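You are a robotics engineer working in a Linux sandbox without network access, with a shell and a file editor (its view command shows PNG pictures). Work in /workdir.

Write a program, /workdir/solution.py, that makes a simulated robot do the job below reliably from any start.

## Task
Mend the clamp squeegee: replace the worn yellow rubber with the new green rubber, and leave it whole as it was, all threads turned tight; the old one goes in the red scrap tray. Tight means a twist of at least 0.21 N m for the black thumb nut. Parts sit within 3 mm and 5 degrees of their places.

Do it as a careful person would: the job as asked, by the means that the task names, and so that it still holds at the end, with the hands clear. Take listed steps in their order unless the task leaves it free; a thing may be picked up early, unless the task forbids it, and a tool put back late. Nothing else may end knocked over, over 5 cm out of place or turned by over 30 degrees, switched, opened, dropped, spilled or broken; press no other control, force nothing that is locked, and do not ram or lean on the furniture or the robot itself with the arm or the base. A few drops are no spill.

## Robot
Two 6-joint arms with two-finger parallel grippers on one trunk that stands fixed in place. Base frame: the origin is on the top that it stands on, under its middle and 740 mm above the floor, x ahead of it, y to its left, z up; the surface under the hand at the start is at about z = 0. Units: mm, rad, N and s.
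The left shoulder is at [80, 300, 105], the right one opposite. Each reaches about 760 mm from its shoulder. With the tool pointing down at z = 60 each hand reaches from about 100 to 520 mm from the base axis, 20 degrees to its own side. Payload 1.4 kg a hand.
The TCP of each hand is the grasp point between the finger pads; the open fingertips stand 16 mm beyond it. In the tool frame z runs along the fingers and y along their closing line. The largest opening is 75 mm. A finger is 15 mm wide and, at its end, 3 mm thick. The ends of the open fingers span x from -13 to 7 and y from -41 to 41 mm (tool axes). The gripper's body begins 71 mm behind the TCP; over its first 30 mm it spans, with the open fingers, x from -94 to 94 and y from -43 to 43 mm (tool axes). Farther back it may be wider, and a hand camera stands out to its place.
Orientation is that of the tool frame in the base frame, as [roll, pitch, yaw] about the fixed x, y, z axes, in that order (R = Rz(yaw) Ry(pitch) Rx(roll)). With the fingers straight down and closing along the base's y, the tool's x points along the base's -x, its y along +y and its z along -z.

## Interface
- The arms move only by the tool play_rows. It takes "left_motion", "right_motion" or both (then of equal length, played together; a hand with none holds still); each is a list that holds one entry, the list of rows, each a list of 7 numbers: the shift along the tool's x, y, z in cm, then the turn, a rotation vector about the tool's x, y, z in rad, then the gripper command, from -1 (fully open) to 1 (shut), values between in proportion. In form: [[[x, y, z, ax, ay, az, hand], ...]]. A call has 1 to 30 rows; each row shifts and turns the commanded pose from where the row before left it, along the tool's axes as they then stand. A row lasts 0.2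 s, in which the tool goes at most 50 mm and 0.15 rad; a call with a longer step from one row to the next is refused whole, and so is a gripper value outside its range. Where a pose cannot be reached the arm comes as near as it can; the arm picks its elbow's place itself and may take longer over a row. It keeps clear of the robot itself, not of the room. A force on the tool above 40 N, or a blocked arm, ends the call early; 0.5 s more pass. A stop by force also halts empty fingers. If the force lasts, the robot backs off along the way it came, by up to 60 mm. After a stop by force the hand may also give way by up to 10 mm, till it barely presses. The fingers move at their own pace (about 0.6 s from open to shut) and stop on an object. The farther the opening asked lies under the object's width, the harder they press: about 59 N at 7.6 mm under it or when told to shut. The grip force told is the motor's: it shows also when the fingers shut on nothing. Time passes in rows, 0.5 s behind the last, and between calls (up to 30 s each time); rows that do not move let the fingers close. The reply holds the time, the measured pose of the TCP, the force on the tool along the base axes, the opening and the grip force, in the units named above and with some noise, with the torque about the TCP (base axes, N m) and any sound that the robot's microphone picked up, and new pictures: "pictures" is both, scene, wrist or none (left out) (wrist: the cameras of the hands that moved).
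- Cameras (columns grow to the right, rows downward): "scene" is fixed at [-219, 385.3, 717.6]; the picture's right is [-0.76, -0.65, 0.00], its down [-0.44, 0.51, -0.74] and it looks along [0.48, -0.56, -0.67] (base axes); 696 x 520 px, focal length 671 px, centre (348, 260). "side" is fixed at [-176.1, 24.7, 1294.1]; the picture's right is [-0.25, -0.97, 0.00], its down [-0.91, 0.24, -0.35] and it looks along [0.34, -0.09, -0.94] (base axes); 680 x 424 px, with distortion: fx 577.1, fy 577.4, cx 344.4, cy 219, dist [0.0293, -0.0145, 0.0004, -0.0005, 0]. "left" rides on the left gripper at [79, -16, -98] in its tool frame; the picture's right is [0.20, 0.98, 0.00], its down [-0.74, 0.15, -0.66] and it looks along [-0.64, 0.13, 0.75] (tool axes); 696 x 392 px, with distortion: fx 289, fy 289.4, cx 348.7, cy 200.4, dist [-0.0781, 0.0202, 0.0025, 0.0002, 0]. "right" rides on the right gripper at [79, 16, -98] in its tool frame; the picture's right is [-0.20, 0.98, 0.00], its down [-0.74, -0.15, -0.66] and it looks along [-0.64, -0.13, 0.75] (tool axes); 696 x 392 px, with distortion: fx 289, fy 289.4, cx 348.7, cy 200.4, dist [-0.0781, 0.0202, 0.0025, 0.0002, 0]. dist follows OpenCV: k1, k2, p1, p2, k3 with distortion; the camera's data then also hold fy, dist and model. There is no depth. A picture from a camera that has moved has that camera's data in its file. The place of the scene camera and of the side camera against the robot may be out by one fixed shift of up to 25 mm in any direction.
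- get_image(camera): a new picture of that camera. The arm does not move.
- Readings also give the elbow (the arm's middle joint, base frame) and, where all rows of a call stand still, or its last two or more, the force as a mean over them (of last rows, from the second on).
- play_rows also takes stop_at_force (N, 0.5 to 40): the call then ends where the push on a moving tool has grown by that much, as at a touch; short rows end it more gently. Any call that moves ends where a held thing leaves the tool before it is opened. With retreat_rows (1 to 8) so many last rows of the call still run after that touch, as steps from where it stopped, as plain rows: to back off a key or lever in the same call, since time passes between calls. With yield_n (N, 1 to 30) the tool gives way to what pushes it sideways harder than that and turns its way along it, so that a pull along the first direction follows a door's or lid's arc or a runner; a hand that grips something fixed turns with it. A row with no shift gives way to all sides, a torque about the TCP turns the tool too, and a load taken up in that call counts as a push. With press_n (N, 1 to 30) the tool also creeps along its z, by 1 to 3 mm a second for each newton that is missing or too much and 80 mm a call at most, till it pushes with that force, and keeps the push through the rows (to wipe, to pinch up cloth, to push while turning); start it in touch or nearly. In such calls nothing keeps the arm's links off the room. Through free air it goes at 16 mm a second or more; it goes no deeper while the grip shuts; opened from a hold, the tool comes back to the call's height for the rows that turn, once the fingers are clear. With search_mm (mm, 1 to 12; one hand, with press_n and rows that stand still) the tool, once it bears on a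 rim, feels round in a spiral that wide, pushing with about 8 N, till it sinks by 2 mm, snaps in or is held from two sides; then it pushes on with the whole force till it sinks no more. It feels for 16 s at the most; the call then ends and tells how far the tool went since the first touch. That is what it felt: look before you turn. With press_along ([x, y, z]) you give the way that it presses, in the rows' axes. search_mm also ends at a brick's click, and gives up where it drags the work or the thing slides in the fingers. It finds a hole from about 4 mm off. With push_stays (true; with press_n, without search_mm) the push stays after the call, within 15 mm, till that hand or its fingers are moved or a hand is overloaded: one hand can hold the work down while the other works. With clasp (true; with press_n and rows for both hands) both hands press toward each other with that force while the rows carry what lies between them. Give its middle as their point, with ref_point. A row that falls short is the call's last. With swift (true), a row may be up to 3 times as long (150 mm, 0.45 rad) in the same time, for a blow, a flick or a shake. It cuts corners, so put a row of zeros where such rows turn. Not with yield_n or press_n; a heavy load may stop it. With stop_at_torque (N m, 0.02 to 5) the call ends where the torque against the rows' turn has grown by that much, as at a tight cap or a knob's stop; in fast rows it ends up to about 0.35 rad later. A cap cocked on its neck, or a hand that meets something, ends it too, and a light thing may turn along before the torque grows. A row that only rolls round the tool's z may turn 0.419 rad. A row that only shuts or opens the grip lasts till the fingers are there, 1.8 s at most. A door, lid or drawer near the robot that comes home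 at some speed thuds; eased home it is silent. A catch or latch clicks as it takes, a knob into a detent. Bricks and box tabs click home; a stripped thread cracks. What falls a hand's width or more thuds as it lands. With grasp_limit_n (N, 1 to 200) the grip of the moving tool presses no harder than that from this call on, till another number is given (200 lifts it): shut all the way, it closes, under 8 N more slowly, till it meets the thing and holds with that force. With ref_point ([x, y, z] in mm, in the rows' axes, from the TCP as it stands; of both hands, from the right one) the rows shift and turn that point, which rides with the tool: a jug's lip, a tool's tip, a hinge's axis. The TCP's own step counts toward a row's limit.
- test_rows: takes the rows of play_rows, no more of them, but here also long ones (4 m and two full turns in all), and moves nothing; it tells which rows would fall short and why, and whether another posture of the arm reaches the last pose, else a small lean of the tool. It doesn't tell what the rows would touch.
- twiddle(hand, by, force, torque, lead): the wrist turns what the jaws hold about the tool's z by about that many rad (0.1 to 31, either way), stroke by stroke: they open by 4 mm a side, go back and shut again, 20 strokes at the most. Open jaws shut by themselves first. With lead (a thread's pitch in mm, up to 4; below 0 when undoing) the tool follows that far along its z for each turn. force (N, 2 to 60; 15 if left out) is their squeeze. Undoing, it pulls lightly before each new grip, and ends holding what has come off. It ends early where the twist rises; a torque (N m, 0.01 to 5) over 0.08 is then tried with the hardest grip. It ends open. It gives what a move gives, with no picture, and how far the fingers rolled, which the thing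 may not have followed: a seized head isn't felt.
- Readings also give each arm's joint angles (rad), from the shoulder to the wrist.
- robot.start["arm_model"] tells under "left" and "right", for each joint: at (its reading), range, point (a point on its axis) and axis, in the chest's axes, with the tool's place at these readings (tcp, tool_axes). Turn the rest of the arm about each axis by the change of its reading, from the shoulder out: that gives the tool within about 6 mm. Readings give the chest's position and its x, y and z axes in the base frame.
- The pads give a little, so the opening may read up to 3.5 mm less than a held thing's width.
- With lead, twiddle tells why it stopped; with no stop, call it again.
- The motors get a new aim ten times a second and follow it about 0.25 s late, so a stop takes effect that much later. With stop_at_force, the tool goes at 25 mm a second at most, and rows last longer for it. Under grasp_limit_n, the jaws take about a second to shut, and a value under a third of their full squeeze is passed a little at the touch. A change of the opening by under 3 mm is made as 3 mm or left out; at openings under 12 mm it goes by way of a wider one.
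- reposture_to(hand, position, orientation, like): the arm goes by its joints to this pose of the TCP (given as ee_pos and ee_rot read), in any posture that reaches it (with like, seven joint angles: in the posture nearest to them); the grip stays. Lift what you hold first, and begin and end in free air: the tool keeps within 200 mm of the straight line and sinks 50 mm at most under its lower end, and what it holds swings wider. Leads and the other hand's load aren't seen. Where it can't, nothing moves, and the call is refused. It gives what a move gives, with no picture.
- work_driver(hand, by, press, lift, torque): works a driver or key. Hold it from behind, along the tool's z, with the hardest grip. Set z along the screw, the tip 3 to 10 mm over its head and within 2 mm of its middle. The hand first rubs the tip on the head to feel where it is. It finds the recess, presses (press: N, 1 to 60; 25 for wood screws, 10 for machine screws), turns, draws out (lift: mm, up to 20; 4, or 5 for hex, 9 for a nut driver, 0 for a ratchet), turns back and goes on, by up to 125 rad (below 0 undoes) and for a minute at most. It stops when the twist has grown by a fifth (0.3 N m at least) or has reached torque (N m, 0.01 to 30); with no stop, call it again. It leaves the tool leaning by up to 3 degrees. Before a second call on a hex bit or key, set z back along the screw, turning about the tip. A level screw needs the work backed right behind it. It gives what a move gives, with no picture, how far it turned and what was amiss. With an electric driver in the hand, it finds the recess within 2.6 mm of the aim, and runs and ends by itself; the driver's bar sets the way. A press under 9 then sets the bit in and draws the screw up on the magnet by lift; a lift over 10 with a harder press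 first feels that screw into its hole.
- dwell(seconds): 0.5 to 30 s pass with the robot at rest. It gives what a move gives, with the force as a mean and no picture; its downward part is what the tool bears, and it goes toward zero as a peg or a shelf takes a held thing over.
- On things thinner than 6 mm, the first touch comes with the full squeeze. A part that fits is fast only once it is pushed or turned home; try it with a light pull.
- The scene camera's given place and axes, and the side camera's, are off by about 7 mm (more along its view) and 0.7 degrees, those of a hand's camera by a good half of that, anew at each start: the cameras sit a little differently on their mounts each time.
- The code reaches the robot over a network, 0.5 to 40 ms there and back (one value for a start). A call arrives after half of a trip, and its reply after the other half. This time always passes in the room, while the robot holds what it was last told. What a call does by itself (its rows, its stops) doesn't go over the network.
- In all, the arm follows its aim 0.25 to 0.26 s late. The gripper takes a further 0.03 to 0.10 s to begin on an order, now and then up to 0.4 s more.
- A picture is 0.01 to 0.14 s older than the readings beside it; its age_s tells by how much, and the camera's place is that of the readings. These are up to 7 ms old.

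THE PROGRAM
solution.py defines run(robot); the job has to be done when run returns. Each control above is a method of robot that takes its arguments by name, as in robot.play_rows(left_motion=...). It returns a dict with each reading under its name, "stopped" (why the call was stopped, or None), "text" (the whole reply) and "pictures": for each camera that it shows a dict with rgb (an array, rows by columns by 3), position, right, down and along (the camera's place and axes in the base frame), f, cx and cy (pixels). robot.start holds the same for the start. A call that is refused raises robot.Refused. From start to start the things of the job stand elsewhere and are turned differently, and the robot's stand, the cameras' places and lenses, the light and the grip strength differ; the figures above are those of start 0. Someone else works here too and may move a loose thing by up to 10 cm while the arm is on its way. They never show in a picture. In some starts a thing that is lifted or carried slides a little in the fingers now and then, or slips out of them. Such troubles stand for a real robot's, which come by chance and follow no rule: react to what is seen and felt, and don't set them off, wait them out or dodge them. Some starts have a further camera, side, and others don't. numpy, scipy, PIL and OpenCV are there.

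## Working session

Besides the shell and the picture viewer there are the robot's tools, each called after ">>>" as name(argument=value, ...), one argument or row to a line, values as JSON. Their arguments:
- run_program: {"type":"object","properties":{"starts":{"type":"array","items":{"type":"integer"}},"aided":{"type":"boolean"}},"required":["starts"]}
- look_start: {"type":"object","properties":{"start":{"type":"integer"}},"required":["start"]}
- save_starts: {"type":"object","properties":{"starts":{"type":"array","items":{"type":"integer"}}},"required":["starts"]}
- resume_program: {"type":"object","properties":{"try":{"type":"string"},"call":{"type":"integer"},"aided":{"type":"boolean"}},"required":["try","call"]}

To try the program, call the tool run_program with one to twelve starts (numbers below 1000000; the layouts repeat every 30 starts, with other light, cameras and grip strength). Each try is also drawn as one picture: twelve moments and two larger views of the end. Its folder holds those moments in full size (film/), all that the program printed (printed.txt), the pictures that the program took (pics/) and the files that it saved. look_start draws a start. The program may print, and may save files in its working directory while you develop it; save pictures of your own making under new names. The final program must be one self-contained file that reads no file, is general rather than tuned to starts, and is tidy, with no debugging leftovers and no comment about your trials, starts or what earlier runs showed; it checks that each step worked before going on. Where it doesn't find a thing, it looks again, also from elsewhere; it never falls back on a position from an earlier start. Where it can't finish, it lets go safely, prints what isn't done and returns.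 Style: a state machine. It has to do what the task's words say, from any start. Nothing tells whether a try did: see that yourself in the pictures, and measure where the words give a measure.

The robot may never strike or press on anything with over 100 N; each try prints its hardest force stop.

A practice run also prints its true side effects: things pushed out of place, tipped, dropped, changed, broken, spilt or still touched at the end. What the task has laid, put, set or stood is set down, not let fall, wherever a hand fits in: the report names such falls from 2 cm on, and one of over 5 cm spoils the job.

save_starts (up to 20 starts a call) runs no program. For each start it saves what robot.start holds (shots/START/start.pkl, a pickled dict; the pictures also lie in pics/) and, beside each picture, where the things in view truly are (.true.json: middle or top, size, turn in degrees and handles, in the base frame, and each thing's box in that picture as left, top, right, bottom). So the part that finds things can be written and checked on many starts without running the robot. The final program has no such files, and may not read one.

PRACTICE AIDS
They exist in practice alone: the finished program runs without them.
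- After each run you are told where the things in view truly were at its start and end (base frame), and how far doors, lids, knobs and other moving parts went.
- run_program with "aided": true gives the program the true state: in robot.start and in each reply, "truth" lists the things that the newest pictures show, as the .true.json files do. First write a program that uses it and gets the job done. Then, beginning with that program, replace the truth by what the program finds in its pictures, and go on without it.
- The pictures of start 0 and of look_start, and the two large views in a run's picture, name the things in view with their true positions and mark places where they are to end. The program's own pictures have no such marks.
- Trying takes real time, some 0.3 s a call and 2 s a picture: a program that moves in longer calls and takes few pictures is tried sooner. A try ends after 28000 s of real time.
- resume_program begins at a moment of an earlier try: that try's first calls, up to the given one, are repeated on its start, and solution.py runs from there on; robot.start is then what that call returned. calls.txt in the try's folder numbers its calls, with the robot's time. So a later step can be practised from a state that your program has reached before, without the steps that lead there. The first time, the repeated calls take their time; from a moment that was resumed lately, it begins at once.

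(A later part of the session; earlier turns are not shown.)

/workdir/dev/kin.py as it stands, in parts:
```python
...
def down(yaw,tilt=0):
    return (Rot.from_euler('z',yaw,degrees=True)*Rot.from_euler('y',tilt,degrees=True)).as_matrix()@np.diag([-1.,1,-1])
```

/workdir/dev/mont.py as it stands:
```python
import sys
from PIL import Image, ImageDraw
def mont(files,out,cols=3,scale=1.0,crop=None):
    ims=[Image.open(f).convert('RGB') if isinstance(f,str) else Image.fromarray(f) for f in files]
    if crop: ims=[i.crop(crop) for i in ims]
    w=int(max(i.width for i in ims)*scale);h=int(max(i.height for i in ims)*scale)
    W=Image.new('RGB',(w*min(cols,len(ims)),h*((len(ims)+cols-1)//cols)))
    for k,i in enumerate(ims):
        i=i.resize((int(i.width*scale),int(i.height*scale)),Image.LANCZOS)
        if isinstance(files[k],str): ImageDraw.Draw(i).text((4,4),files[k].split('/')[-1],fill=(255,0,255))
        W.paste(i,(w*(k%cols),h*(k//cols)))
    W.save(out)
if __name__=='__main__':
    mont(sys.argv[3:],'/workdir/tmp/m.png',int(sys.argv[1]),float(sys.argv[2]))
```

View /workdir/tmp/m.png

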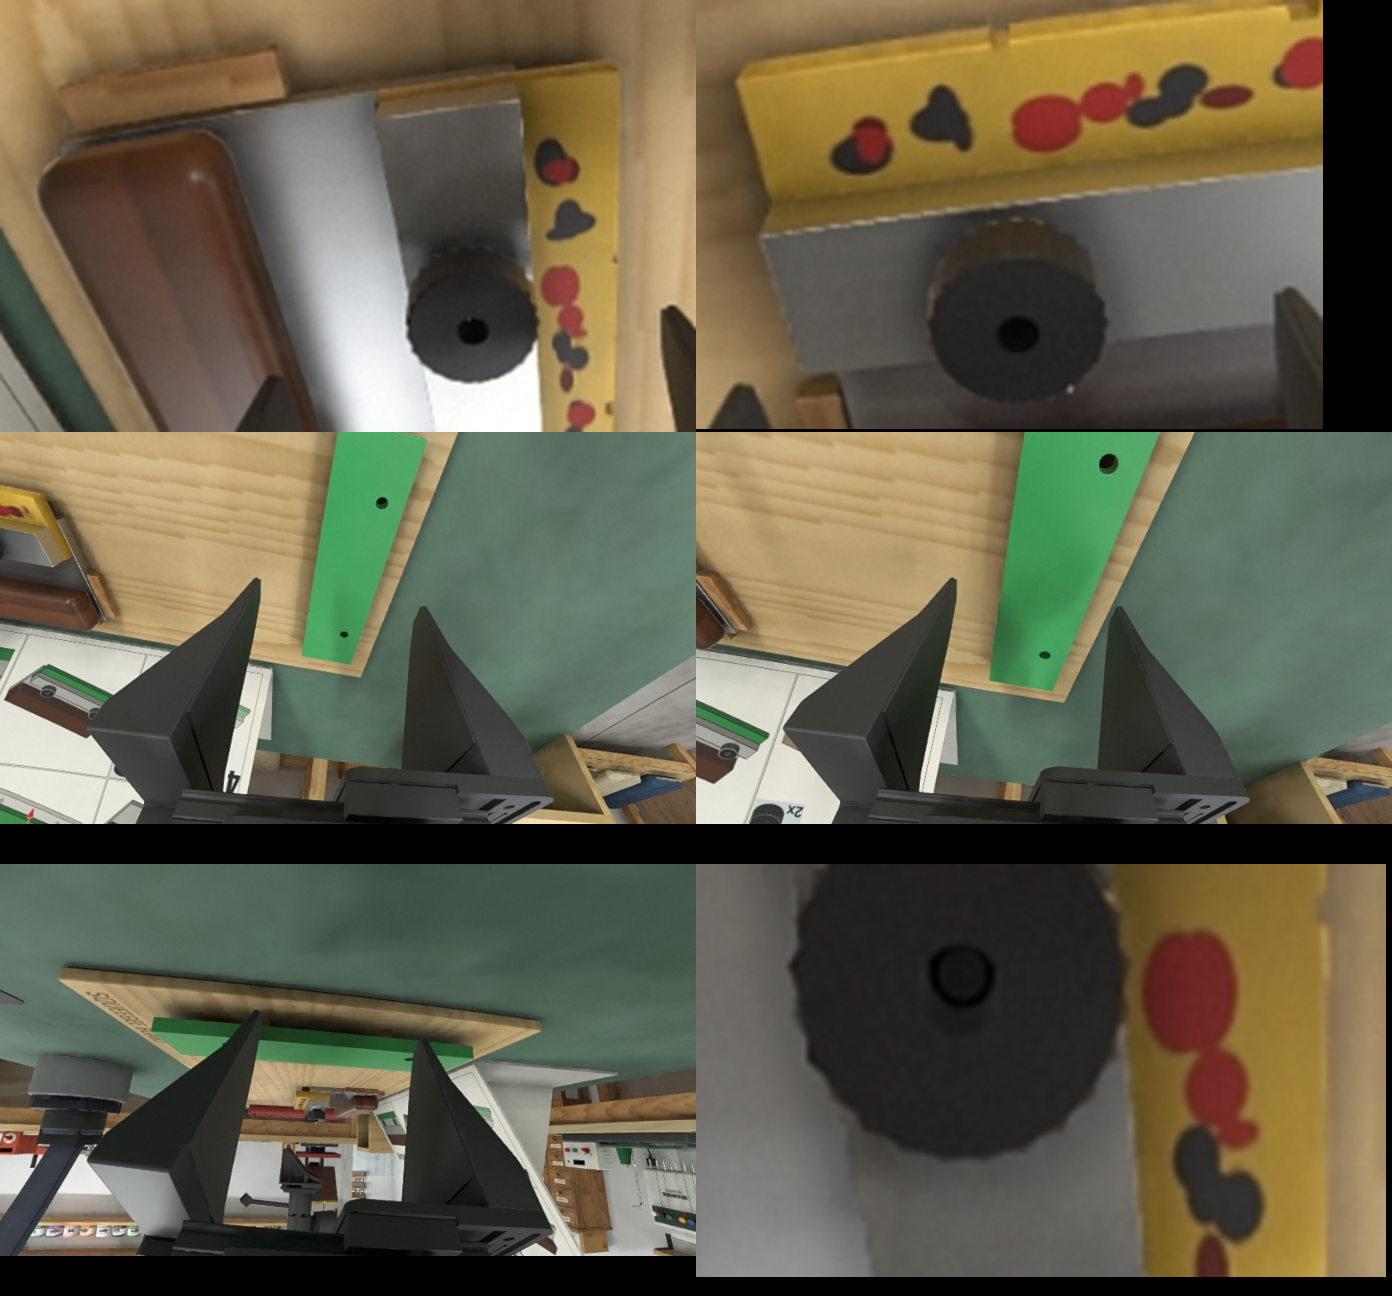

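```bash
cd /workdir/dev && cat > vis0.py <<'E'
import numpy as np, cv2, pickle, json
from scipy.spatial.transform import Rotation as Rot
from scipy.optimize import least_squares
from scipy import ndimage as ndi
from mont import mont
np.set_printoptions(precision=2,suppress=True,linewidth=200)
def KD(p): return np.array([[p['f'],0,p['cx']],[0,p.get('fy',p['f']),p['cy']],[0,0,1.]]),np.array(p.get('dist',np.zeros(5)),float)
def campose(p):
    T=np.eye(4);T[:3,:3]=Rot.from_matrix(np.array([p['right'],p['down'],p['along']]).T).as_matrix();T[:3,3]=p['position'];return T
def proj(p,T,X):
    K,D=KD(p);Xc=(np.atleast_2d(X)-T[:3,3])@T[:3,:3]
    x=Xc[:,0]/Xc[:,2];y=Xc[:,1]/Xc[:,2];r2=x*x+y*y;k=1+D[0]*r2+D[1]*r2*r2
    u=np.c_[K[0,0]*(x*k+2*D[2]*x*y+D[3]*(r2+2*x*x))+K[0,2],K[1,1]*(y*k+D[2]*(r2+2*y*y)+2*D[3]*x*y)+K[1,2]]
    u[Xc[:,2]<5]=-1e4
    return u
def workpose(start):
    th=[]
    for c in ('scene','side'): th+=json.load(open(f'/workdir/shots/{start%30}/pics/000_{c}.true.json'))['things']
    M={'new green rubber':(-20,325),'red scrap tray':(-20,-270),'clamp bar':(0,0),'worn yellow rubber':(-10,0),'squeegee board':(-20,0),'squeegee handle':(37.5,0)}
    D={t['name']:t['centre'][:2] for t in th if 'centre' in t and t['name'] in M}
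    A=np.array([M[k] for k in D],float);B=np.array([D[k] for k in D])
    f=lambda x:(A@Rot.from_euler('z',x[2]).as_matrix()[:2,:2].T+x[:2]-B).ravel()
    r=least_squares(f,[300,-100,0]);T=np.eye(4);T[:3,:3]=Rot.from_euler('z',r.x[2]).as_matrix();T[:2,3]=r.x[:2]
    return T
def seg(a,b,n=40): return np.linspace(a,b,n)
def rect(x0,x1,y0,y1,z): 
    c=[(x0,y0,z),(x1,y0,z),(x1,y1,z),(x0,y1,z)];return [seg(c[i],c[(i+1)%4]) for i in range(4)]
def circ(x,y,z,r): a=np.linspace(0,2*np.pi,40);return [np.c_[x+r*np.cos(a),y+r*np.sin(a),a*0+z]]
MODEL=rect(-160,120,-370,370,9)+rect(-35,15,-100,100,26)+rect(-14,14,-100,100,38)+circ(0,60,54,14)+circ(0,-60,54,14)+circ(0,60,54,3.3)+circ(0,-60,54,3.3)+rect(-145,105,-325,-215,31)+rect(-120,80,300,350,26)+rect(-15,90,-100,100,17)
def draw(p,T,curves=MODEL,s=1,col=(0,255,255)):
    im=cv2.resize(p['rgb'],None,fx=s,fy=s,interpolation=cv2.INTER_CUBIC)
    for c in curves:
        u=(proj(p,T,c)+.5)*s-.5
        for a,b in zip(u[:-1],u[1:]):
            if max(abs(a).max(),abs(b).max())<1500*s: cv2.line(im,tuple(np.int32(a*16)),tuple(np.int32(b*16)),col,1,cv2.LINE_AA,4)
    return im
E
python3 - <<'E'
from vis0 import *
L=pickle.load(open('../runs/002_start0/log.pkl','rb'));W=workpose(0);print(W)
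ims=[draw(r['pictures']['right'],np.linalg.inv(W)@campose(r['pictures']['right'])) for r in L if 'right' in r['pictures']]
mont([ims[i] for i in (0,1,3,6,8,11)],'../tmp/m.png',3)
for i in range(20):
    s=pickle.load(open(f'../shots/{i}/start.pkl','rb'));p=s['pictures']['right']
    T=np.eye(4);T[:3,:3]=Rot.from_euler('xyz',s['right_ee_rot']).as_matrix();T[:3,3]=s['right_ee_pos']
    C=np.linalg.inv(T)@campose(p);print(i,C[:3,3],np.degrees(Rot.from_matrix(C[:3,:3]).as_rotvec()),p['f'],p['cx'],p['cy'],p['dist'],p['rgb'].shape)
E
```

```text
[[   1.      0.03    0.    305.79]
 [  -0.03    1.     -0.   -115.17]
 [  -0.      0.      1.      0.  ]
 [   0.      0.      0.      1.  ]]
0 [ 78.27  16.2  -97.46] [-29.6  -36.25  96.77] 289.0 348.7 200.4 [-0.08  0.02  0.    0.    0.  ] (392, 696, 3)
1 [ 78.32  15.98 -97.47] [-29.59 -36.13  96.8 ] 289.0 348.7 200.4 [-0.08  0.02  0.    0.    0.  ] (392, 696, 3)
2 [ 78.38  16.03 -97.41] [-29.49 -36.2   96.7 ] 289.0 348.7 200.4 [-0.08  0.02  0.    0.    0.  ] (392, 696, 3)
3 [ 78.26  16.19 -97.77] [-29.54 -36.24  96.94] 289.0 348.7 200.4 [-0.08  0.02  0.    0.    0.  ] (392, 696, 3)
4 [ 78.22  16.08 -97.59] [-29.46 -36.15  96.85] 289.0 348.7 200.4 [-0.08  0.02  0.    0.    0.  ] (392, 696, 3)
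5 [ 78.09  16.03 -97.64] [-29.57 -36.31  96.83] 289.0 348.7 200.4 [-0.08  0.02  0.    0.    0.  ] (392, 696, 3)
6 [ 78.18  16.01 -97.72] [-29.57 -36.17  96.84] 289.0 348.7 200.4 [-0.08  0.02  0.    0.    0.  ] (392, 696, 3)
7 [ 78.14  16.16 -97.55] [-29.32 -36.19  96.87] 289.0 348.7 200.4 [-0.08  0.02  0.    0.    0.  ] (392, 696, 3)
8 [ 78.35  16.27 -97.44] [-29.51 -36.35  96.82] 289.0 348.7 200.4 [-0.08  0.02  0.    0.    0.  ] (392, 696, 3)
9 [ 77.02  16.13 -96.28] [-29.55 -36.32  96.67] 289.0 348.7 200.4 [-0.08  0.02  0.    0.    0.  ] (392, 696, 3)
10 [ 78.32  15.98 -97.62] [-29.61 -36.33  96.91] 289.0 348.7 200.4 [-0.08  0.02  0.    0.    0.  ] (392, 696, 3)
11 [ 77.99  16.22 -97.6 ] [-29.41 -36.24  96.85] 289.0 348.7 200.4 [-0.08  0.02  0.    0.    0.  ] (392, 696, 3)
12 [ 78.25  15.96 -97.79] [-29.56 -36.2   96.93] 289.0 348.7 200.4 [-0.08  0.02  0.    0.    0.  ] (392, 696, 3)
13 [ 78.15  16.49 -97.5 ] [-29.37 -36.3   96.83] 289.0 348.7 200.4 [-0.08  0.02  0.    0.    0.  ] (392, 696, 3)
14 [ 78.27  16.09 -98.06] [-29.54 -36.34  96.96] 289.0 348.7 200.4 [-0.08  0.02  0.    0.    0.  ] (392, 696, 3)
15 [ 78.52  16.38 -97.53] [-29.69 -36.18  96.72] 289.0 348.7 200.4 [-0.08  0.02  0.    0.    0.  ] (392, 696, 3)
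16 [ 78.18  16.3  -97.68] [-29.45 -36.28  96.76] 289.0 348.7 200.4 [-0.08  0.02  0.    0.    0.  ] (392, 696, 3)
17 [ 78.19  16.33 -97.71] [-29.54 -36.28  96.81] 289.0 348.7 200.4 [-0.08  0.02  0.    0.    0.  ] (392, 696, 3)
18 [ 77.95  16.33 -97.42] [-29.44 -36.19  96.7 ] 289.0 348.7 200.4 [-0.08  0.02  0.    0.    0.  ] (392, 696, 3)
19 [ 78.1   16.32 -97.91] [-29.4 -36.3  96.8] 289.0 348.7 200.4 [-0.08  0.02  0.    0.    0.  ] (392, 696, 3)
```

View /workdir/tmp/m.png

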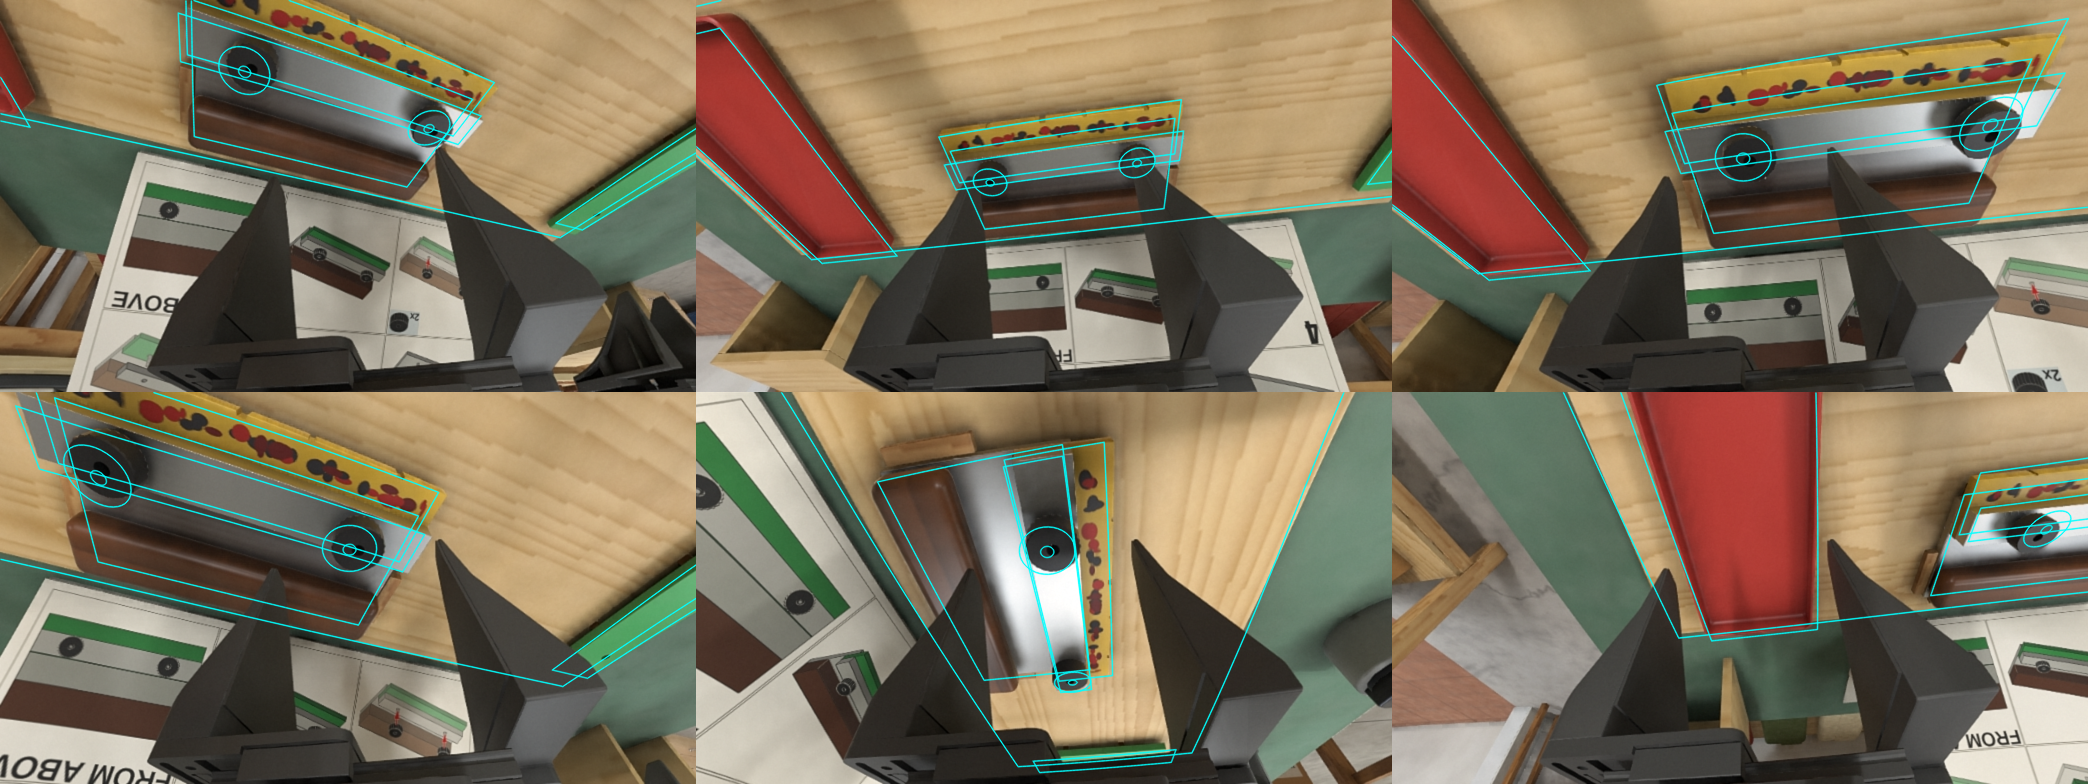

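```bash
cd /workdir/dev && python3 - <<'E'
from vis0 import *
ims=[]
for i in range(12):
    s=pickle.load(open(f'../shots/{i}/start.pkl','rb'));p=s['pictures']['right']['rgb']
    a=cv2.resize(p[120:220,240:480],None,fx=2,fy=2,interpolation=cv2.INTER_CUBIC)
    cv2.drawMarker(a,(70,114),(0,255,255),0,8);cv2.drawMarker(a,(398,56),(0,255,255),0,8)
    ims.append(a)
L=pickle.load(open('../runs/002_start0/log.pkl','rb'))
p=L[10]['pictures']['right']['rgb'];q=L[16]['pictures']['right']['rgb'];l=L[18]['pictures']['left']['rgb']
z=lambda a:cv2.resize(a,None,fx=5,fy=5,interpolation=cv2.INTER_CUBIC)
ims+=[np.hstack([z(q[170:210,250:298]),z(p[140:180,420:468])])]
mont(ims,'../tmp/m.png',3)
for r in L:
    if 'right' in r['pictures']:
        p=r['pictures']['right'];T=np.eye(4);T[:3,:3]=Rot.from_euler('xyz',r['right_ee_rot']).as_matrix();T[:3,3]=r['right_ee_pos']
        C=np.linalg.inv(T)@campose(p);print(C[:3,3],np.degrees(Rot.from_matrix(C[:3,:3]).as_rotvec()),p['age_s'])
E
```

```text
[ 78.15  16.37 -97.53] [-29.49 -36.24  96.85] 0.031
[ 78.01  16.33 -97.44] [-29.53 -36.27  96.75] 0.044
[ 78.07  16.22 -97.37] [-29.47 -36.21  96.77] 0.036
[ 78.26  16.08 -97.79] [-29.6  -36.18  96.75] 0.029
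[ 78.28  16.3  -97.45] [-29.57 -36.27  96.86] 0.021
[ 78.19  16.2  -97.5 ] [-29.52 -36.2   96.82] 0.023
[ 77.89  16.06 -97.72] [-29.54 -36.21  96.8 ] 0.05
[ 77.98  16.41 -97.65] [-29.49 -36.25  96.88] 0.048
[ 77.96  16.29 -97.77] [-29.54 -36.21  96.76] 0.03
[ 78.13  16.25 -97.38] [-29.51 -36.22  96.83] 0.033
[ 78.41  16.29 -97.41] [-29.55 -36.23  96.77] 0.018
[ 78.19  16.09 -97.33] [-29.57 -36.23  96.8 ] 0.044
```

View /workdir/tmp/m.png

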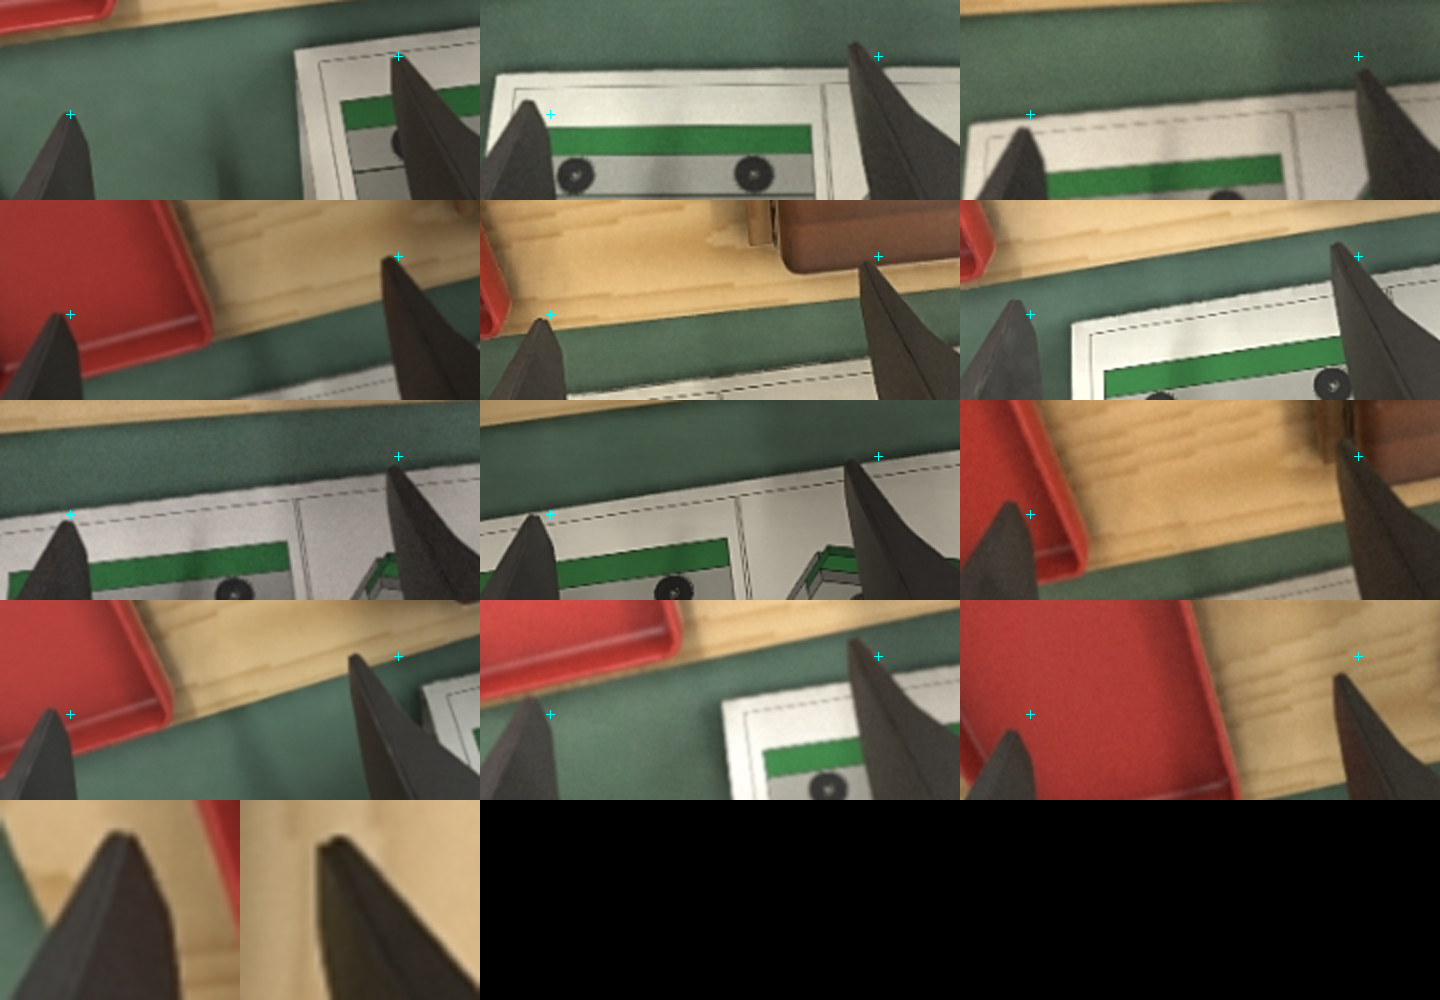

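```bash
cd /workdir/dev && cat > base0.py <<'E'
import pickle,os
np.set_printoptions(precision=2,suppress=True,linewidth=200)
LOG=[]
def pose(r,h): return np.array(r[h+'_ee_pos']),Rot.from_euler('xyz',r[h+'_ee_rot']).as_matrix()
def rows_between(p0,R0,p1,R1,g,step=25,ang=.12):
    rv=Rot.from_matrix(R0.T@R1).as_rotvec()
    n=int(max(1,np.ceil(np.linalg.norm(p1-p0)/step),np.ceil(np.linalg.norm(rv)/ang)))
    out=[];R=R0
    for i in range(n):
        out.append([*(R.T@(p1-p0)/n/10),*(rv/n),g]); R=R@Rot.from_rotvec(rv/n).as_matrix()
    return [[float(x) for x in r] for r in out]
class Dev:
    def __init__(s,robot):
        s.robot=robot; s.cmd={h:pose(robot.start,h) for h in('left','right')}; s.g={h:-1 for h in s.cmd}; s.quiet=False
    def show(s,h,r,tag=''):
        p,R=s.cmd[h]; pm,Rm=pose(r,h); r['cmd']=s.cmd[h]; r['hand']=h
        if not s.quiet: print(len(LOG),tag,r['time_s'],pm,'err',pm-p,np.degrees(Rot.from_matrix(Rm@R.T).as_rotvec()),r[h+'_ft_force'],r[h+'_moment'],r[h+'_grip_width'],r[h+'_grasp_force'],r['stopped'])
        LOG.append(r); s.r=r; return r
    def go(s,h,p,R,g=None,pic='wrist',step=25,rest=1,**kw):
        p=np.array(p,float)
        if g is not None: s.g[h]=g
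        g=s.g[h]
        rows=rows_between(*s.cmd[h],p,R,g,step)+[[0,0,0,0,0,0,g]]*rest
        r=s.robot.play_rows(**{h+'_motion':[rows]},pictures=pic,**kw)
        s.cmd[h]=(p,R)
        return s.show(h,r)
    def save(s): pickle.dump(LOG,open('log.pkl','wb'))
E
cat > exp2.py <<'E'
def run(robot):
    d=Dev(robot); go=d.go; d.quiet=True
    T={t['name']:t for t in robot.start['truth'] if 'centre' in t}
    c=np.array(T['clamp bar']['centre']); c[2]=0
    rng=np.random.default_rng(1)
    go('right',c+[-40,-60,125],down(0),pic='none')
    for g in (-1,-.5,0,.5,1): go('right',c+[-100,40,80],down(50,15),g=g)
    for g in (-1,-.5,0,.5,1): go('left',c+[-80,300,80],down(-60,10),g=g)
    g=np.array(T['new green rubber']['centre']); g[2]=0
    for k in range(6): go('left',g+[rng.uniform(-80,0),rng.uniform(-80,20),rng.uniform(75,130)],down(rng.uniform(-60,10),rng.uniform(-8,8)),g=-1)
    go('left',[300,330,130],down(0),pic='none')
    for k in range(22):
        yaw=rng.uniform(-20,100)
        p=c+[rng.uniform(-60,0),rng.uniform(-90,50),rng.uniform(90,130)]
        go('right',p,Rot.from_euler('x',rng.uniform(-8,8),degrees=True).as_matrix()@down(yaw,rng.uniform(-10,6)),g=-1)
    p=c+[-10,-20,95]
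    for dp,dy in (([10,0,0],0),([-10,0,0],0),([0,10,0],0),([0,-10,0],0),([0,0,10],0),([0,0,-10],0),([0,0,0],8),([0,0,0],-8)):
        go('right',p+dp,down(45+dy),pic='none'); go('right',p,down(45))
    for k in (1,2,3,4,3,2,1,0): go('right',p+[k*.7,0,0],down(45))
    d.save()
E
cat kin.py base0.py exp2.py > ../solution.py
```

```text
(no output)
```

>>> run_program(
  starts=[0,1,2,11],
  aided=true,
)

```text
start 0: the program ran to its end; ended at 102 s after 64 calls; force stops 0; side effects: none; picture: runs/003_start0/film.png
truly, at the start (base frame, mm): new green rubber middle [296.0, 210.0, 22.0], turned -2.0 degrees; clamp bar middle [306.0, -115.0, 32.0], turned -92.0 degrees; black thumb nut middle [308.0, -55.0, 46.0], turned -92.0 degrees; black thumb nut middle [304.0, -175.0, 46.0], turned -92.0 degrees; worn yellow rubber middle [296.0, -115.0, 21.0], turned -92.0 degrees; red scrap tray top [277.0, -384.0, 13.0], turned -2.0 degrees; red scrap tray middle [277.0, -384.0, 20.0], turned -2.0 degrees; squeegee handle middle [343.0, -116.0, 28.0], turned -92.0 degrees; squeegee board middle [286.0, -115.0, 9.0], turned -92.0 degrees; squeegee leaflet middle [543.0, -64.0, 133.0], turned -91.0 degrees
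truly, at the end (base frame, mm): new green rubber middle [296.0, 210.0, 22.0], turned -2.0 degrees; clamp bar middle [306.0, -115.0, 32.0], turned -92.0 degrees; black thumb nut middle [308.0, -55.0, 46.0], turned -92.0 degrees; black thumb nut middle [304.0, -175.0, 46.0], turned -92.0 degrees; worn yellow rubber middle [296.0, -115.0, 21.0], turned -92.0 degrees; red scrap tray top [277.0, -384.0, 13.0], turned -2.0 degrees; squeegee board middle [286.0, -115.0, 9.0], turned -92.0 degrees; squeegee handle middle [343.0, -116.0, 28.0], turned -92.0 degrees; squeegee leaflet middle [543.0, -64.0, 133.0], turned -91.0 degrees; red scrap tray middle [277.0, -384.0, 20.0], turned -2.0 degrees

start 1: the program ran to its end; ended at 102 s after 64 calls; force stops 0; side effects: none; picture: runs/003_start1/film.png
truly, at the start (base frame, mm): new green rubber middle [308.0, 170.0, 22.0], turned -5.0 degrees; clamp bar middle [299.0, -156.0, 32.0], turned -95.0 degrees; black thumb nut middle [305.0, -96.0, 46.0], turned -95.0 degrees; black thumb nut middle [294.0, -215.0, 46.0], turned -95.0 degrees; worn yellow rubber middle [289.0, -155.0, 21.0], turned -95.0 degrees; red scrap tray top [255.0, -423.0, 13.0], turned -5.0 degrees; squeegee handle middle [337.0, -159.0, 28.0], turned -95.0 degrees; squeegee leaflet middle [562.0, -199.0, 133.0], turned -97.0 degrees; red scrap tray middle [255.0, -423.0, 20.0], turned -5.0 degrees; squeegee board middle [279.0, -154.0, 9.0], turned -95.0 degrees
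truly, at the end (base frame, mm): new green rubber middle [308.0, 170.0, 22.0], turned -5.0 degrees; clamp bar middle [299.0, -156.0, 32.0], turned -95.0 degrees; black thumb nut middle [305.0, -96.0, 46.0], turned -95.0 degrees; black thumb nut middle [294.0, -215.0, 46.0], turned -95.0 degrees; worn yellow rubber middle [289.0, -155.0, 21.0], turned -95.0 degrees; red scrap tray top [255.0, -423.0, 13.0], turned -5.0 degrees; squeegee board middle [279.0, -154.0, 9.0], turned -95.0 degrees; squeegee handle middle [337.0, -159.0, 28.0], turned -95.0 degrees; red scrap tray middle [255.0, -423.0, 20.0], turned -5.0 degrees; squeegee leaflet middle [562.0, -199.0, 133.0], turned -97.0 degrees

start 2: the program ran to its end; ended at 102 s after 64 calls; force stops 0; side effects: none; picture: runs/003_start2/film.png
truly, at the start (base frame, mm): new green rubber middle [310.0, 148.0, 22.0], turned -5.0 degrees; clamp bar middle [301.0, -178.0, 32.0], turned -95.0 degrees; black thumb nut middle [306.0, -118.0, 46.0], turned -95.0 degrees; black thumb nut middle [295.0, -238.0, 46.0], turned -95.0 degrees; worn yellow rubber middle [291.0, -177.0, 21.0], turned -95.0 degrees; red scrap tray top [256.0, -445.0, 13.0], turned -5.0 degrees; squeegee handle middle [338.0, -181.0, 28.0], turned -95.0 degrees; squeegee leaflet middle [558.0, -199.0, 133.0], turned -92.0 degrees; squeegee board middle [281.0, -176.0, 9.0], turned -95.0 degrees; red scrap tray middle [256.0, -445.0, 20.0], turned -5.0 degrees
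truly, at the end (base frame, mm): new green rubber middle [310.0, 148.0, 22.0], turned -5.0 degrees; clamp bar middle [301.0, -178.0, 32.0], turned -95.0 degrees; black thumb nut middle [306.0, -118.0, 46.0], turned -95.0 degrees; black thumb nut middle [295.0, -238.0, 46.0], turned -95.0 degrees; worn yellow rubber middle [291.0, -177.0, 21.0], turned -95.0 degrees; red scrap tray top [256.0, -445.0, 13.0], turned -5.0 degrees; squeegee board middle [281.0, -176.0, 9.0], turned -95.0 degrees; squeegee handle middle [338.0, -181.0, 28.0], turned -95.0 degrees; squeegee leaflet middle [558.0, -199.0, 133.0], turned -92.0 degrees; red scrap tray middle [256.0, -445.0, 20.0], turned -5.0 degrees

start 11: the program ran to its end; ended at 102 s after 64 calls; force stops 0; side effects: none; picture: runs/003_start11/film.png
truly, at the start (base frame, mm): new green rubber middle [311.0, 245.0, 22.0], turned 6.0 degrees; clamp bar middle [366.0, -76.0, 32.0], turned -84.0 degrees; black thumb nut middle [359.0, -16.0, 46.0], turned -84.0 degrees; black thumb nut middle [372.0, -136.0, 46.0], turned -84.0 degrees; worn yellow rubber middle [356.0, -77.0, 21.0], turned -84.0 degrees; red scrap tray top [374.0, -347.0, 13.0], turned 6.0 degrees; red scrap tray middle [374.0, -347.0, 20.0], turned 6.0 degrees; squeegee handle middle [403.0, -72.0, 28.0], turned -84.0 degrees; squeegee board middle [346.0, -78.0, 9.0], turned -84.0 degrees; squeegee leaflet middle [616.0, -77.0, 133.0], turned -87.0 degrees
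truly, at the end (base frame, mm): new green rubber middle [311.0, 245.0, 22.0], turned 6.0 degrees; clamp bar middle [366.0, -76.0, 32.0], turned -84.0 degrees; black thumb nut middle [359.0, -16.0, 46.0], turned -84.0 degrees; black thumb nut middle [372.0, -136.0, 46.0], turned -84.0 degrees; worn yellow rubber middle [356.0, -77.0, 21.0], turned -84.0 degrees; red scrap tray top [374.0, -347.0, 13.0], turned 6.0 degrees; squeegee board middle [346.0, -78.0, 9.0], turned -84.0 degrees; squeegee handle middle [403.0, -72.0, 28.0], turned -84.0 degrees; red scrap tray middle [374.0, -347.0, 20.0], turned 6.0 degrees; squeegee leaflet middle [616.0, -77.0, 133.0], turned -87.0 degrees
```

```bash
cd /workdir/dev && python3 - <<'E'
from vis0 import *
ims=[]
for s in (0,1,2,11):
    L=pickle.load(open(f'../runs/003_start{s}/log.pkl','rb'));W=workpose(s)
    for i in (1,20,25):
        p=L[i]['pictures']['right'];ims.append(draw(p,np.linalg.inv(W)@campose(p)) if i>1 else p['rgb'])
mont(ims,'../tmp/m.png',3,.85)
E
```

```text
(no output)
```

View /workdir/tmp/m.png

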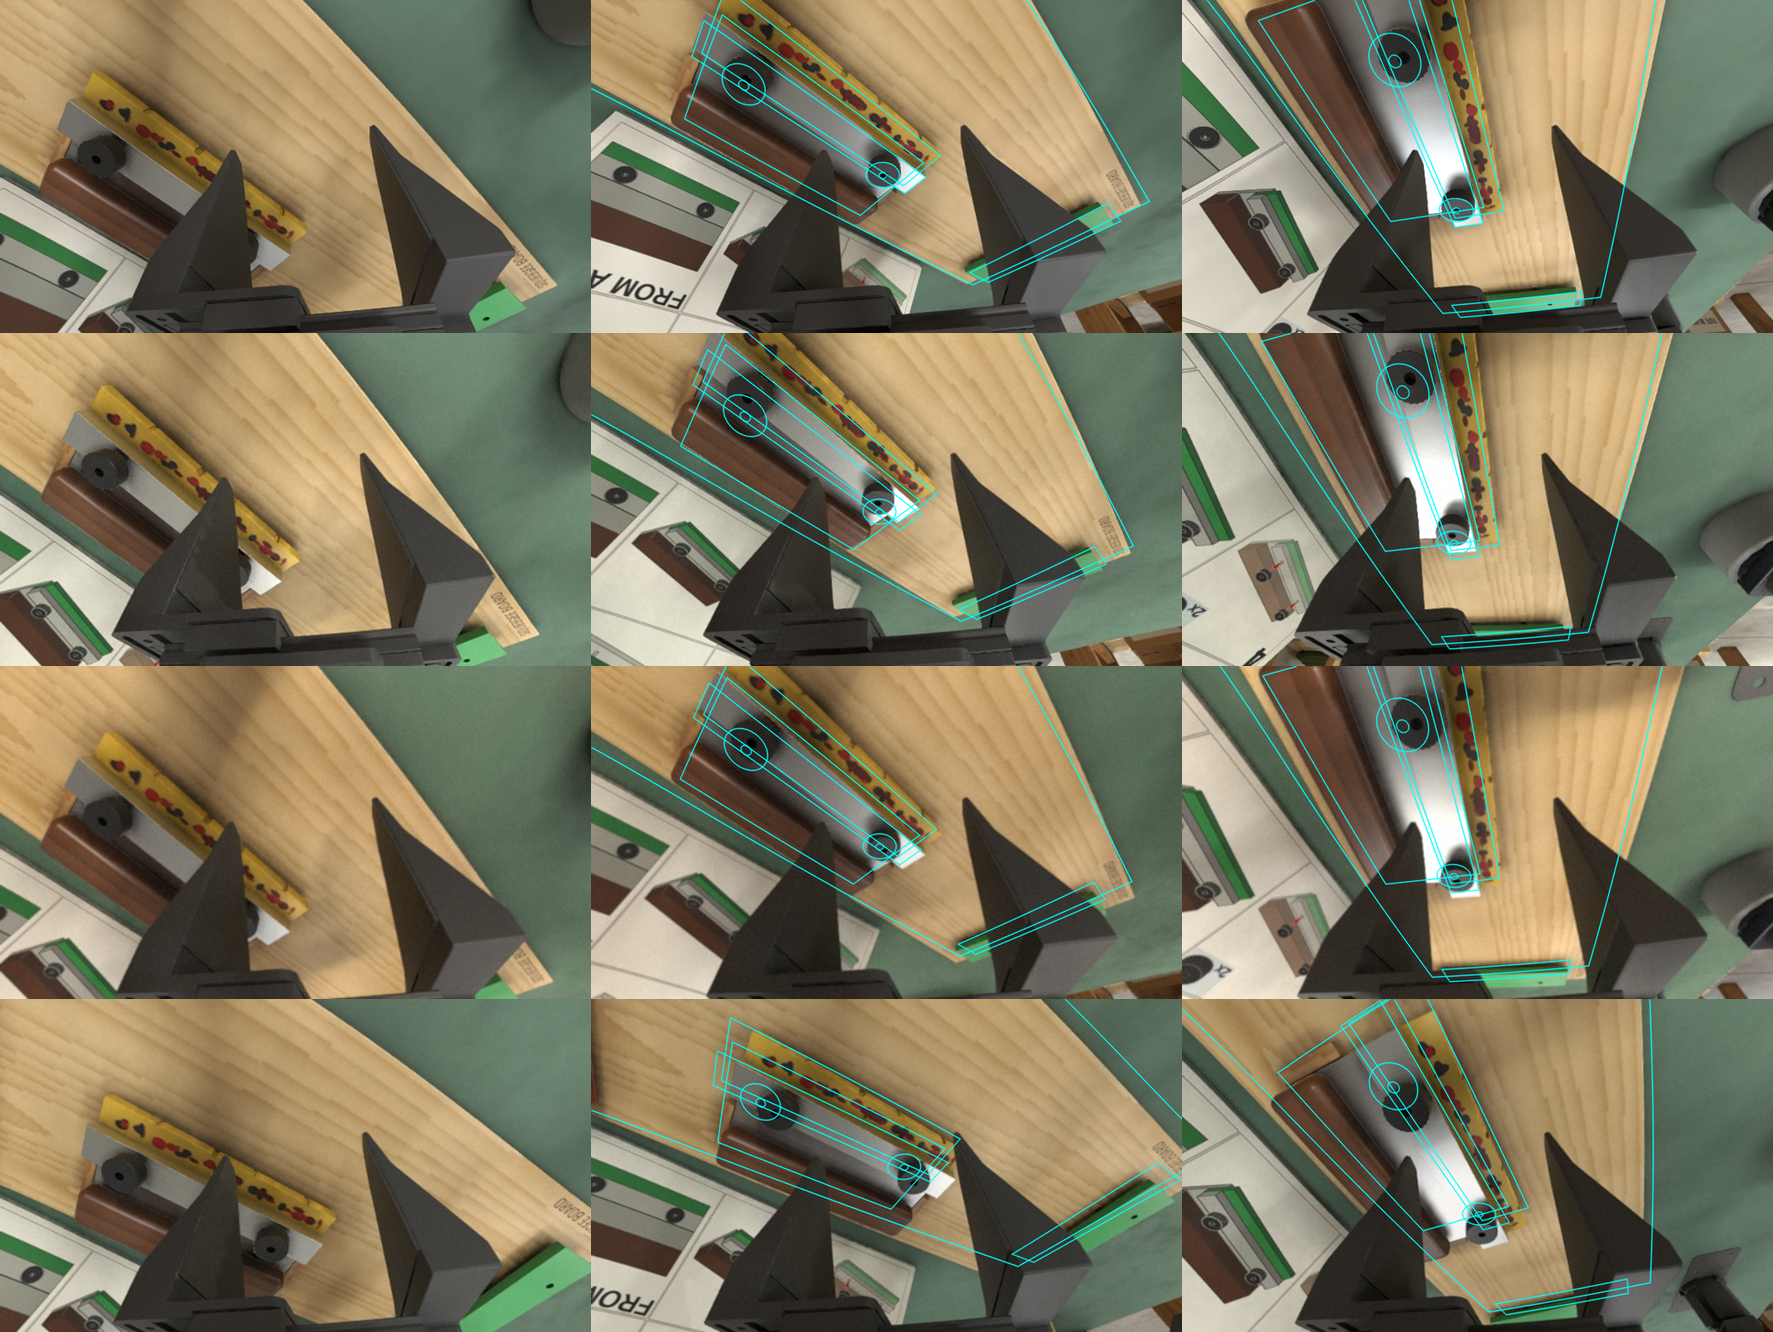

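```bash
cd /workdir/dev && python3 - <<'E'
from vis0 import *
# colours at model places in the start pictures (hand cameras)
def feat(c): c=c.astype(float)+4; return np.stack([np.log(c[...,0]/c[...,1]),np.log(c[...,2]/c[...,1]),c[...,1]],-1)
for s in range(20):
    S=pickle.load(open(f'../shots/{s}/start.pkl','rb'));out=f'{s:2d} '
    for cam in ('right','left','scene'):
        im=cv2.blur(S['pictures'][cam]['rgb'],(3,3)); F=feat(im[:150] if cam!='scene' else im)
        w=(F[...,0]>.05)&(F[...,0]<.3)&(F[...,1]<-.25)&(F[...,1]>-.7)&(F[...,2]>110)
        m=(F[...,0]<-.08)&(F[...,0]>-.45)&(F[...,1]>-.3)
        out+=f" {cam[0]} wood {np.median(F[w],0) if w.sum()>300 else None} mat {np.median(F[m],0)}"
    print(out.replace('  ',' '))
ims=[]
for s in (0,1,2,11):
    L=pickle.load(open(f'../runs/003_start{s}/log.pkl','rb'))
    H=np.zeros((400,400,3));N=np.zeros((400,400))
    for r in L:
        for p in r['pictures'].values():
            im=cv2.blur(p['rgb'],(3,3));F=feat(im);g=cv2.morphologyEx(im,cv2.MORPH_GRADIENT,np.ones((5,5))).max(2)<14
            x=np.clip((F[g][:,0]+1.2)*400/2.8,0,399).astype(int);y=np.clip((F[g][:,1]+1.6)*200,0,399).astype(int)
            np.add.at(H,(y,x),im[g]);np.add.at(N,(y,x),1)
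    I=np.where(N[...,None]>15,H/np.maximum(N,1)[...,None],255).astype(np.uint8)
    for a in np.arange(-1,1.6,.5): cv2.line(I,(int((a+1.2)*400/2.8),0),(int((a+1.2)*400/2.8),399),(0,0,255));cv2.putText(I,str(a),(int((a+1.2)*400/2.8),12),0,.4,(0,0,0))
    for a in np.arange(-1.5,.4,.25): cv2.line(I,(0,int((a+1.6)*200)),(399,int((a+1.6)*200)),(0,0,255));cv2.putText(I,str(a),(0,int((a+1.6)*200)),0,.4,(0,0,0))
    ims.append(I)
mont(ims,'../tmp/m.png',4)
E
```

```text
 0 r wood [ 0.18 -0.33 158. ] mat [ -0.2  -0.16 114. ] l wood [ 0.15 -0.33 177. ] mat [ -0.23 -0.13 131. ] s wood [ 0.14 -0.34 160. ] mat [ -0.24 -0.13 113. ]
 1 r wood [ 0.17 -0.35 166. ] mat [ -0.2  -0.17 108. ] l wood [ 0.21 -0.4 161. ] mat [ -0.16 -0.19 134. ] s wood [ 0.14 -0.33 140. ] mat [-0.21 -0.16 99. ]
 2 r wood [ 0.21 -0.39 165. ] mat [ -0.16 -0.21 104. ] l wood [ 0.25 -0.41 157. ] mat [ -0.12 -0.2 130. ] s wood [ 0.19 -0.38 142. ] mat [-0.2 -0.19 99. ]
 3 r wood [ 0.17 -0.33 144. ] mat [ -0.2  -0.16 100. ] l wood [ 0.2  -0.35 159. ] mat [ -0.17 -0.15 116. ] s wood [ 0.2  -0.34 137. ] mat [-0.19 -0.14 95. ]
 4 r wood [ 0.2  -0.39 172. ] mat [ -0.16 -0.22 106. ] l wood [ 0.16 -0.39 154. ] mat [ -0.2  -0.17 136. ] s wood [ 0.17 -0.38 144. ] mat [ -0.22 -0.19 105. ]
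 5 r wood [ 0.17 -0.32 188. ] mat [ -0.19 -0.14 112. ] l wood [ 0.18 -0.36 173. ] mat [ -0.19 -0.16 147. ] s wood [ 0.17 -0.36 152. ] mat [ -0.21 -0.17 113. ]
 6 r wood [ 0.19 -0.32 151. ] mat [-0.18 -0.13 90. ] l wood [ 0.2  -0.36 167. ] mat [ -0.16 -0.15 143. ] s wood [ 0.19 -0.32 140. ] mat [ -0.2  -0.13 110. ]
 7 r wood [ 0.19 -0.36 132. ] mat [-0.18 -0.19 85. ] l wood [ 0.13 -0.33 179. ] mat [ -0.23 -0.12 153. ] s wood [ 0.19 -0.34 147. ] mat [ -0.2  -0.16 116. ]
 8 r wood [ 0.23 -0.4 168. ] mat [ -0.13 -0.24 100. ] l wood [ 0.21 -0.43 140. ] mat [ -0.13 -0.23 128. ] s wood [ 0.23 -0.43 139. ] mat [ -0.15 -0.23 104. ]
 9 r wood [ 0.15 -0.31 170. ] mat [ -0.21 -0.14 119. ] l wood [ 0.21 -0.4 141. ] mat [ -0.16 -0.19 110. ] s wood [ 0.2  -0.39 133. ] mat [-0.19 -0.19 94. ]
10 r wood [ 0.18 -0.33 175. ] mat [ -0.18 -0.16 137. ] l wood [ 0.14 -0.31 188. ] mat [ -0.23 -0.13 150. ] s wood [ 0.21 -0.36 160. ] mat [ -0.18 -0.18 122. ]
11 r wood [ 0.17 -0.33 157. ] mat [ -0.2  -0.17 119. ] l wood [ 0.14 -0.35 171. ] mat [ -0.21 -0.14 138. ] s wood [ 0.16 -0.35 148. ] mat [ -0.23 -0.16 118. ]
12 r wood [ 0.22 -0.39 155. ] mat [ -0.15 -0.22 102. ] l wood [ 0.17 -0.39 162. ] mat [ -0.2  -0.18 138. ] s wood [ 0.19 -0.38 145. ] mat [ -0.2  -0.18 105. ]
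13 r wood [ 0.16 -0.37 155.5 ] mat [ -0.2  -0.19 101. ] l wood [ 0.15 -0.38 193. ] mat [ -0.21 -0.17 163. ] s wood [ 0.19 -0.38 140. ] mat [ -0.19 -0.22 108. ]
14 r wood [ 0.21 -0.38 173. ] mat [ -0.15 -0.22 120. ] l wood [ 0.14 -0.35 192. ] mat [ -0.22 -0.16 149. ] s wood [ 0.16 -0.35 163. ] mat [ -0.24 -0.16 146. ]
15 r wood [ 0.16 -0.32 170. ] mat [ -0.21 -0.16 122. ] l wood [ 0.17 -0.35 144. ] mat [ -0.2  -0.14 113. ] s wood [ 0.17 -0.34 136. ] mat [-0.22 -0.14 98. ]
16 r wood [ 0.19 -0.33 183. ] mat [ -0.18 -0.18 124. ] l wood [ 0.21 -0.39 154. ] mat [ -0.14 -0.19 131. ] s wood [ 0.21 -0.38 147. ] mat [ -0.18 -0.19 109. ]
17 r wood [ 0.21 -0.41 133. ] mat [-0.16 -0.23 84. ] l wood [ 0.2  -0.43 149. ] mat [ -0.16 -0.22 124. ] s wood [ 0.16 -0.36 135. ] mat [-0.2 -0.19 96. ]
18 r wood [ 0.21 -0.4 151. ] mat [ -0.15 -0.21 105. ] l wood [ 0.21 -0.4 133. ] mat [ -0.15 -0.19 101. ] s wood [ 0.21 -0.39 140. ] mat [ -0.17 -0.2 101. ]
19 r wood [ 0.19 -0.33 160. ] mat [ -0.18 -0.15 108. ] l wood [ 0.17 -0.32 163. ] mat [ -0.19 -0.11 139. ] s wood [ 0.14 -0.32 138. ] mat [ -0.24 -0.13 101. ]
```

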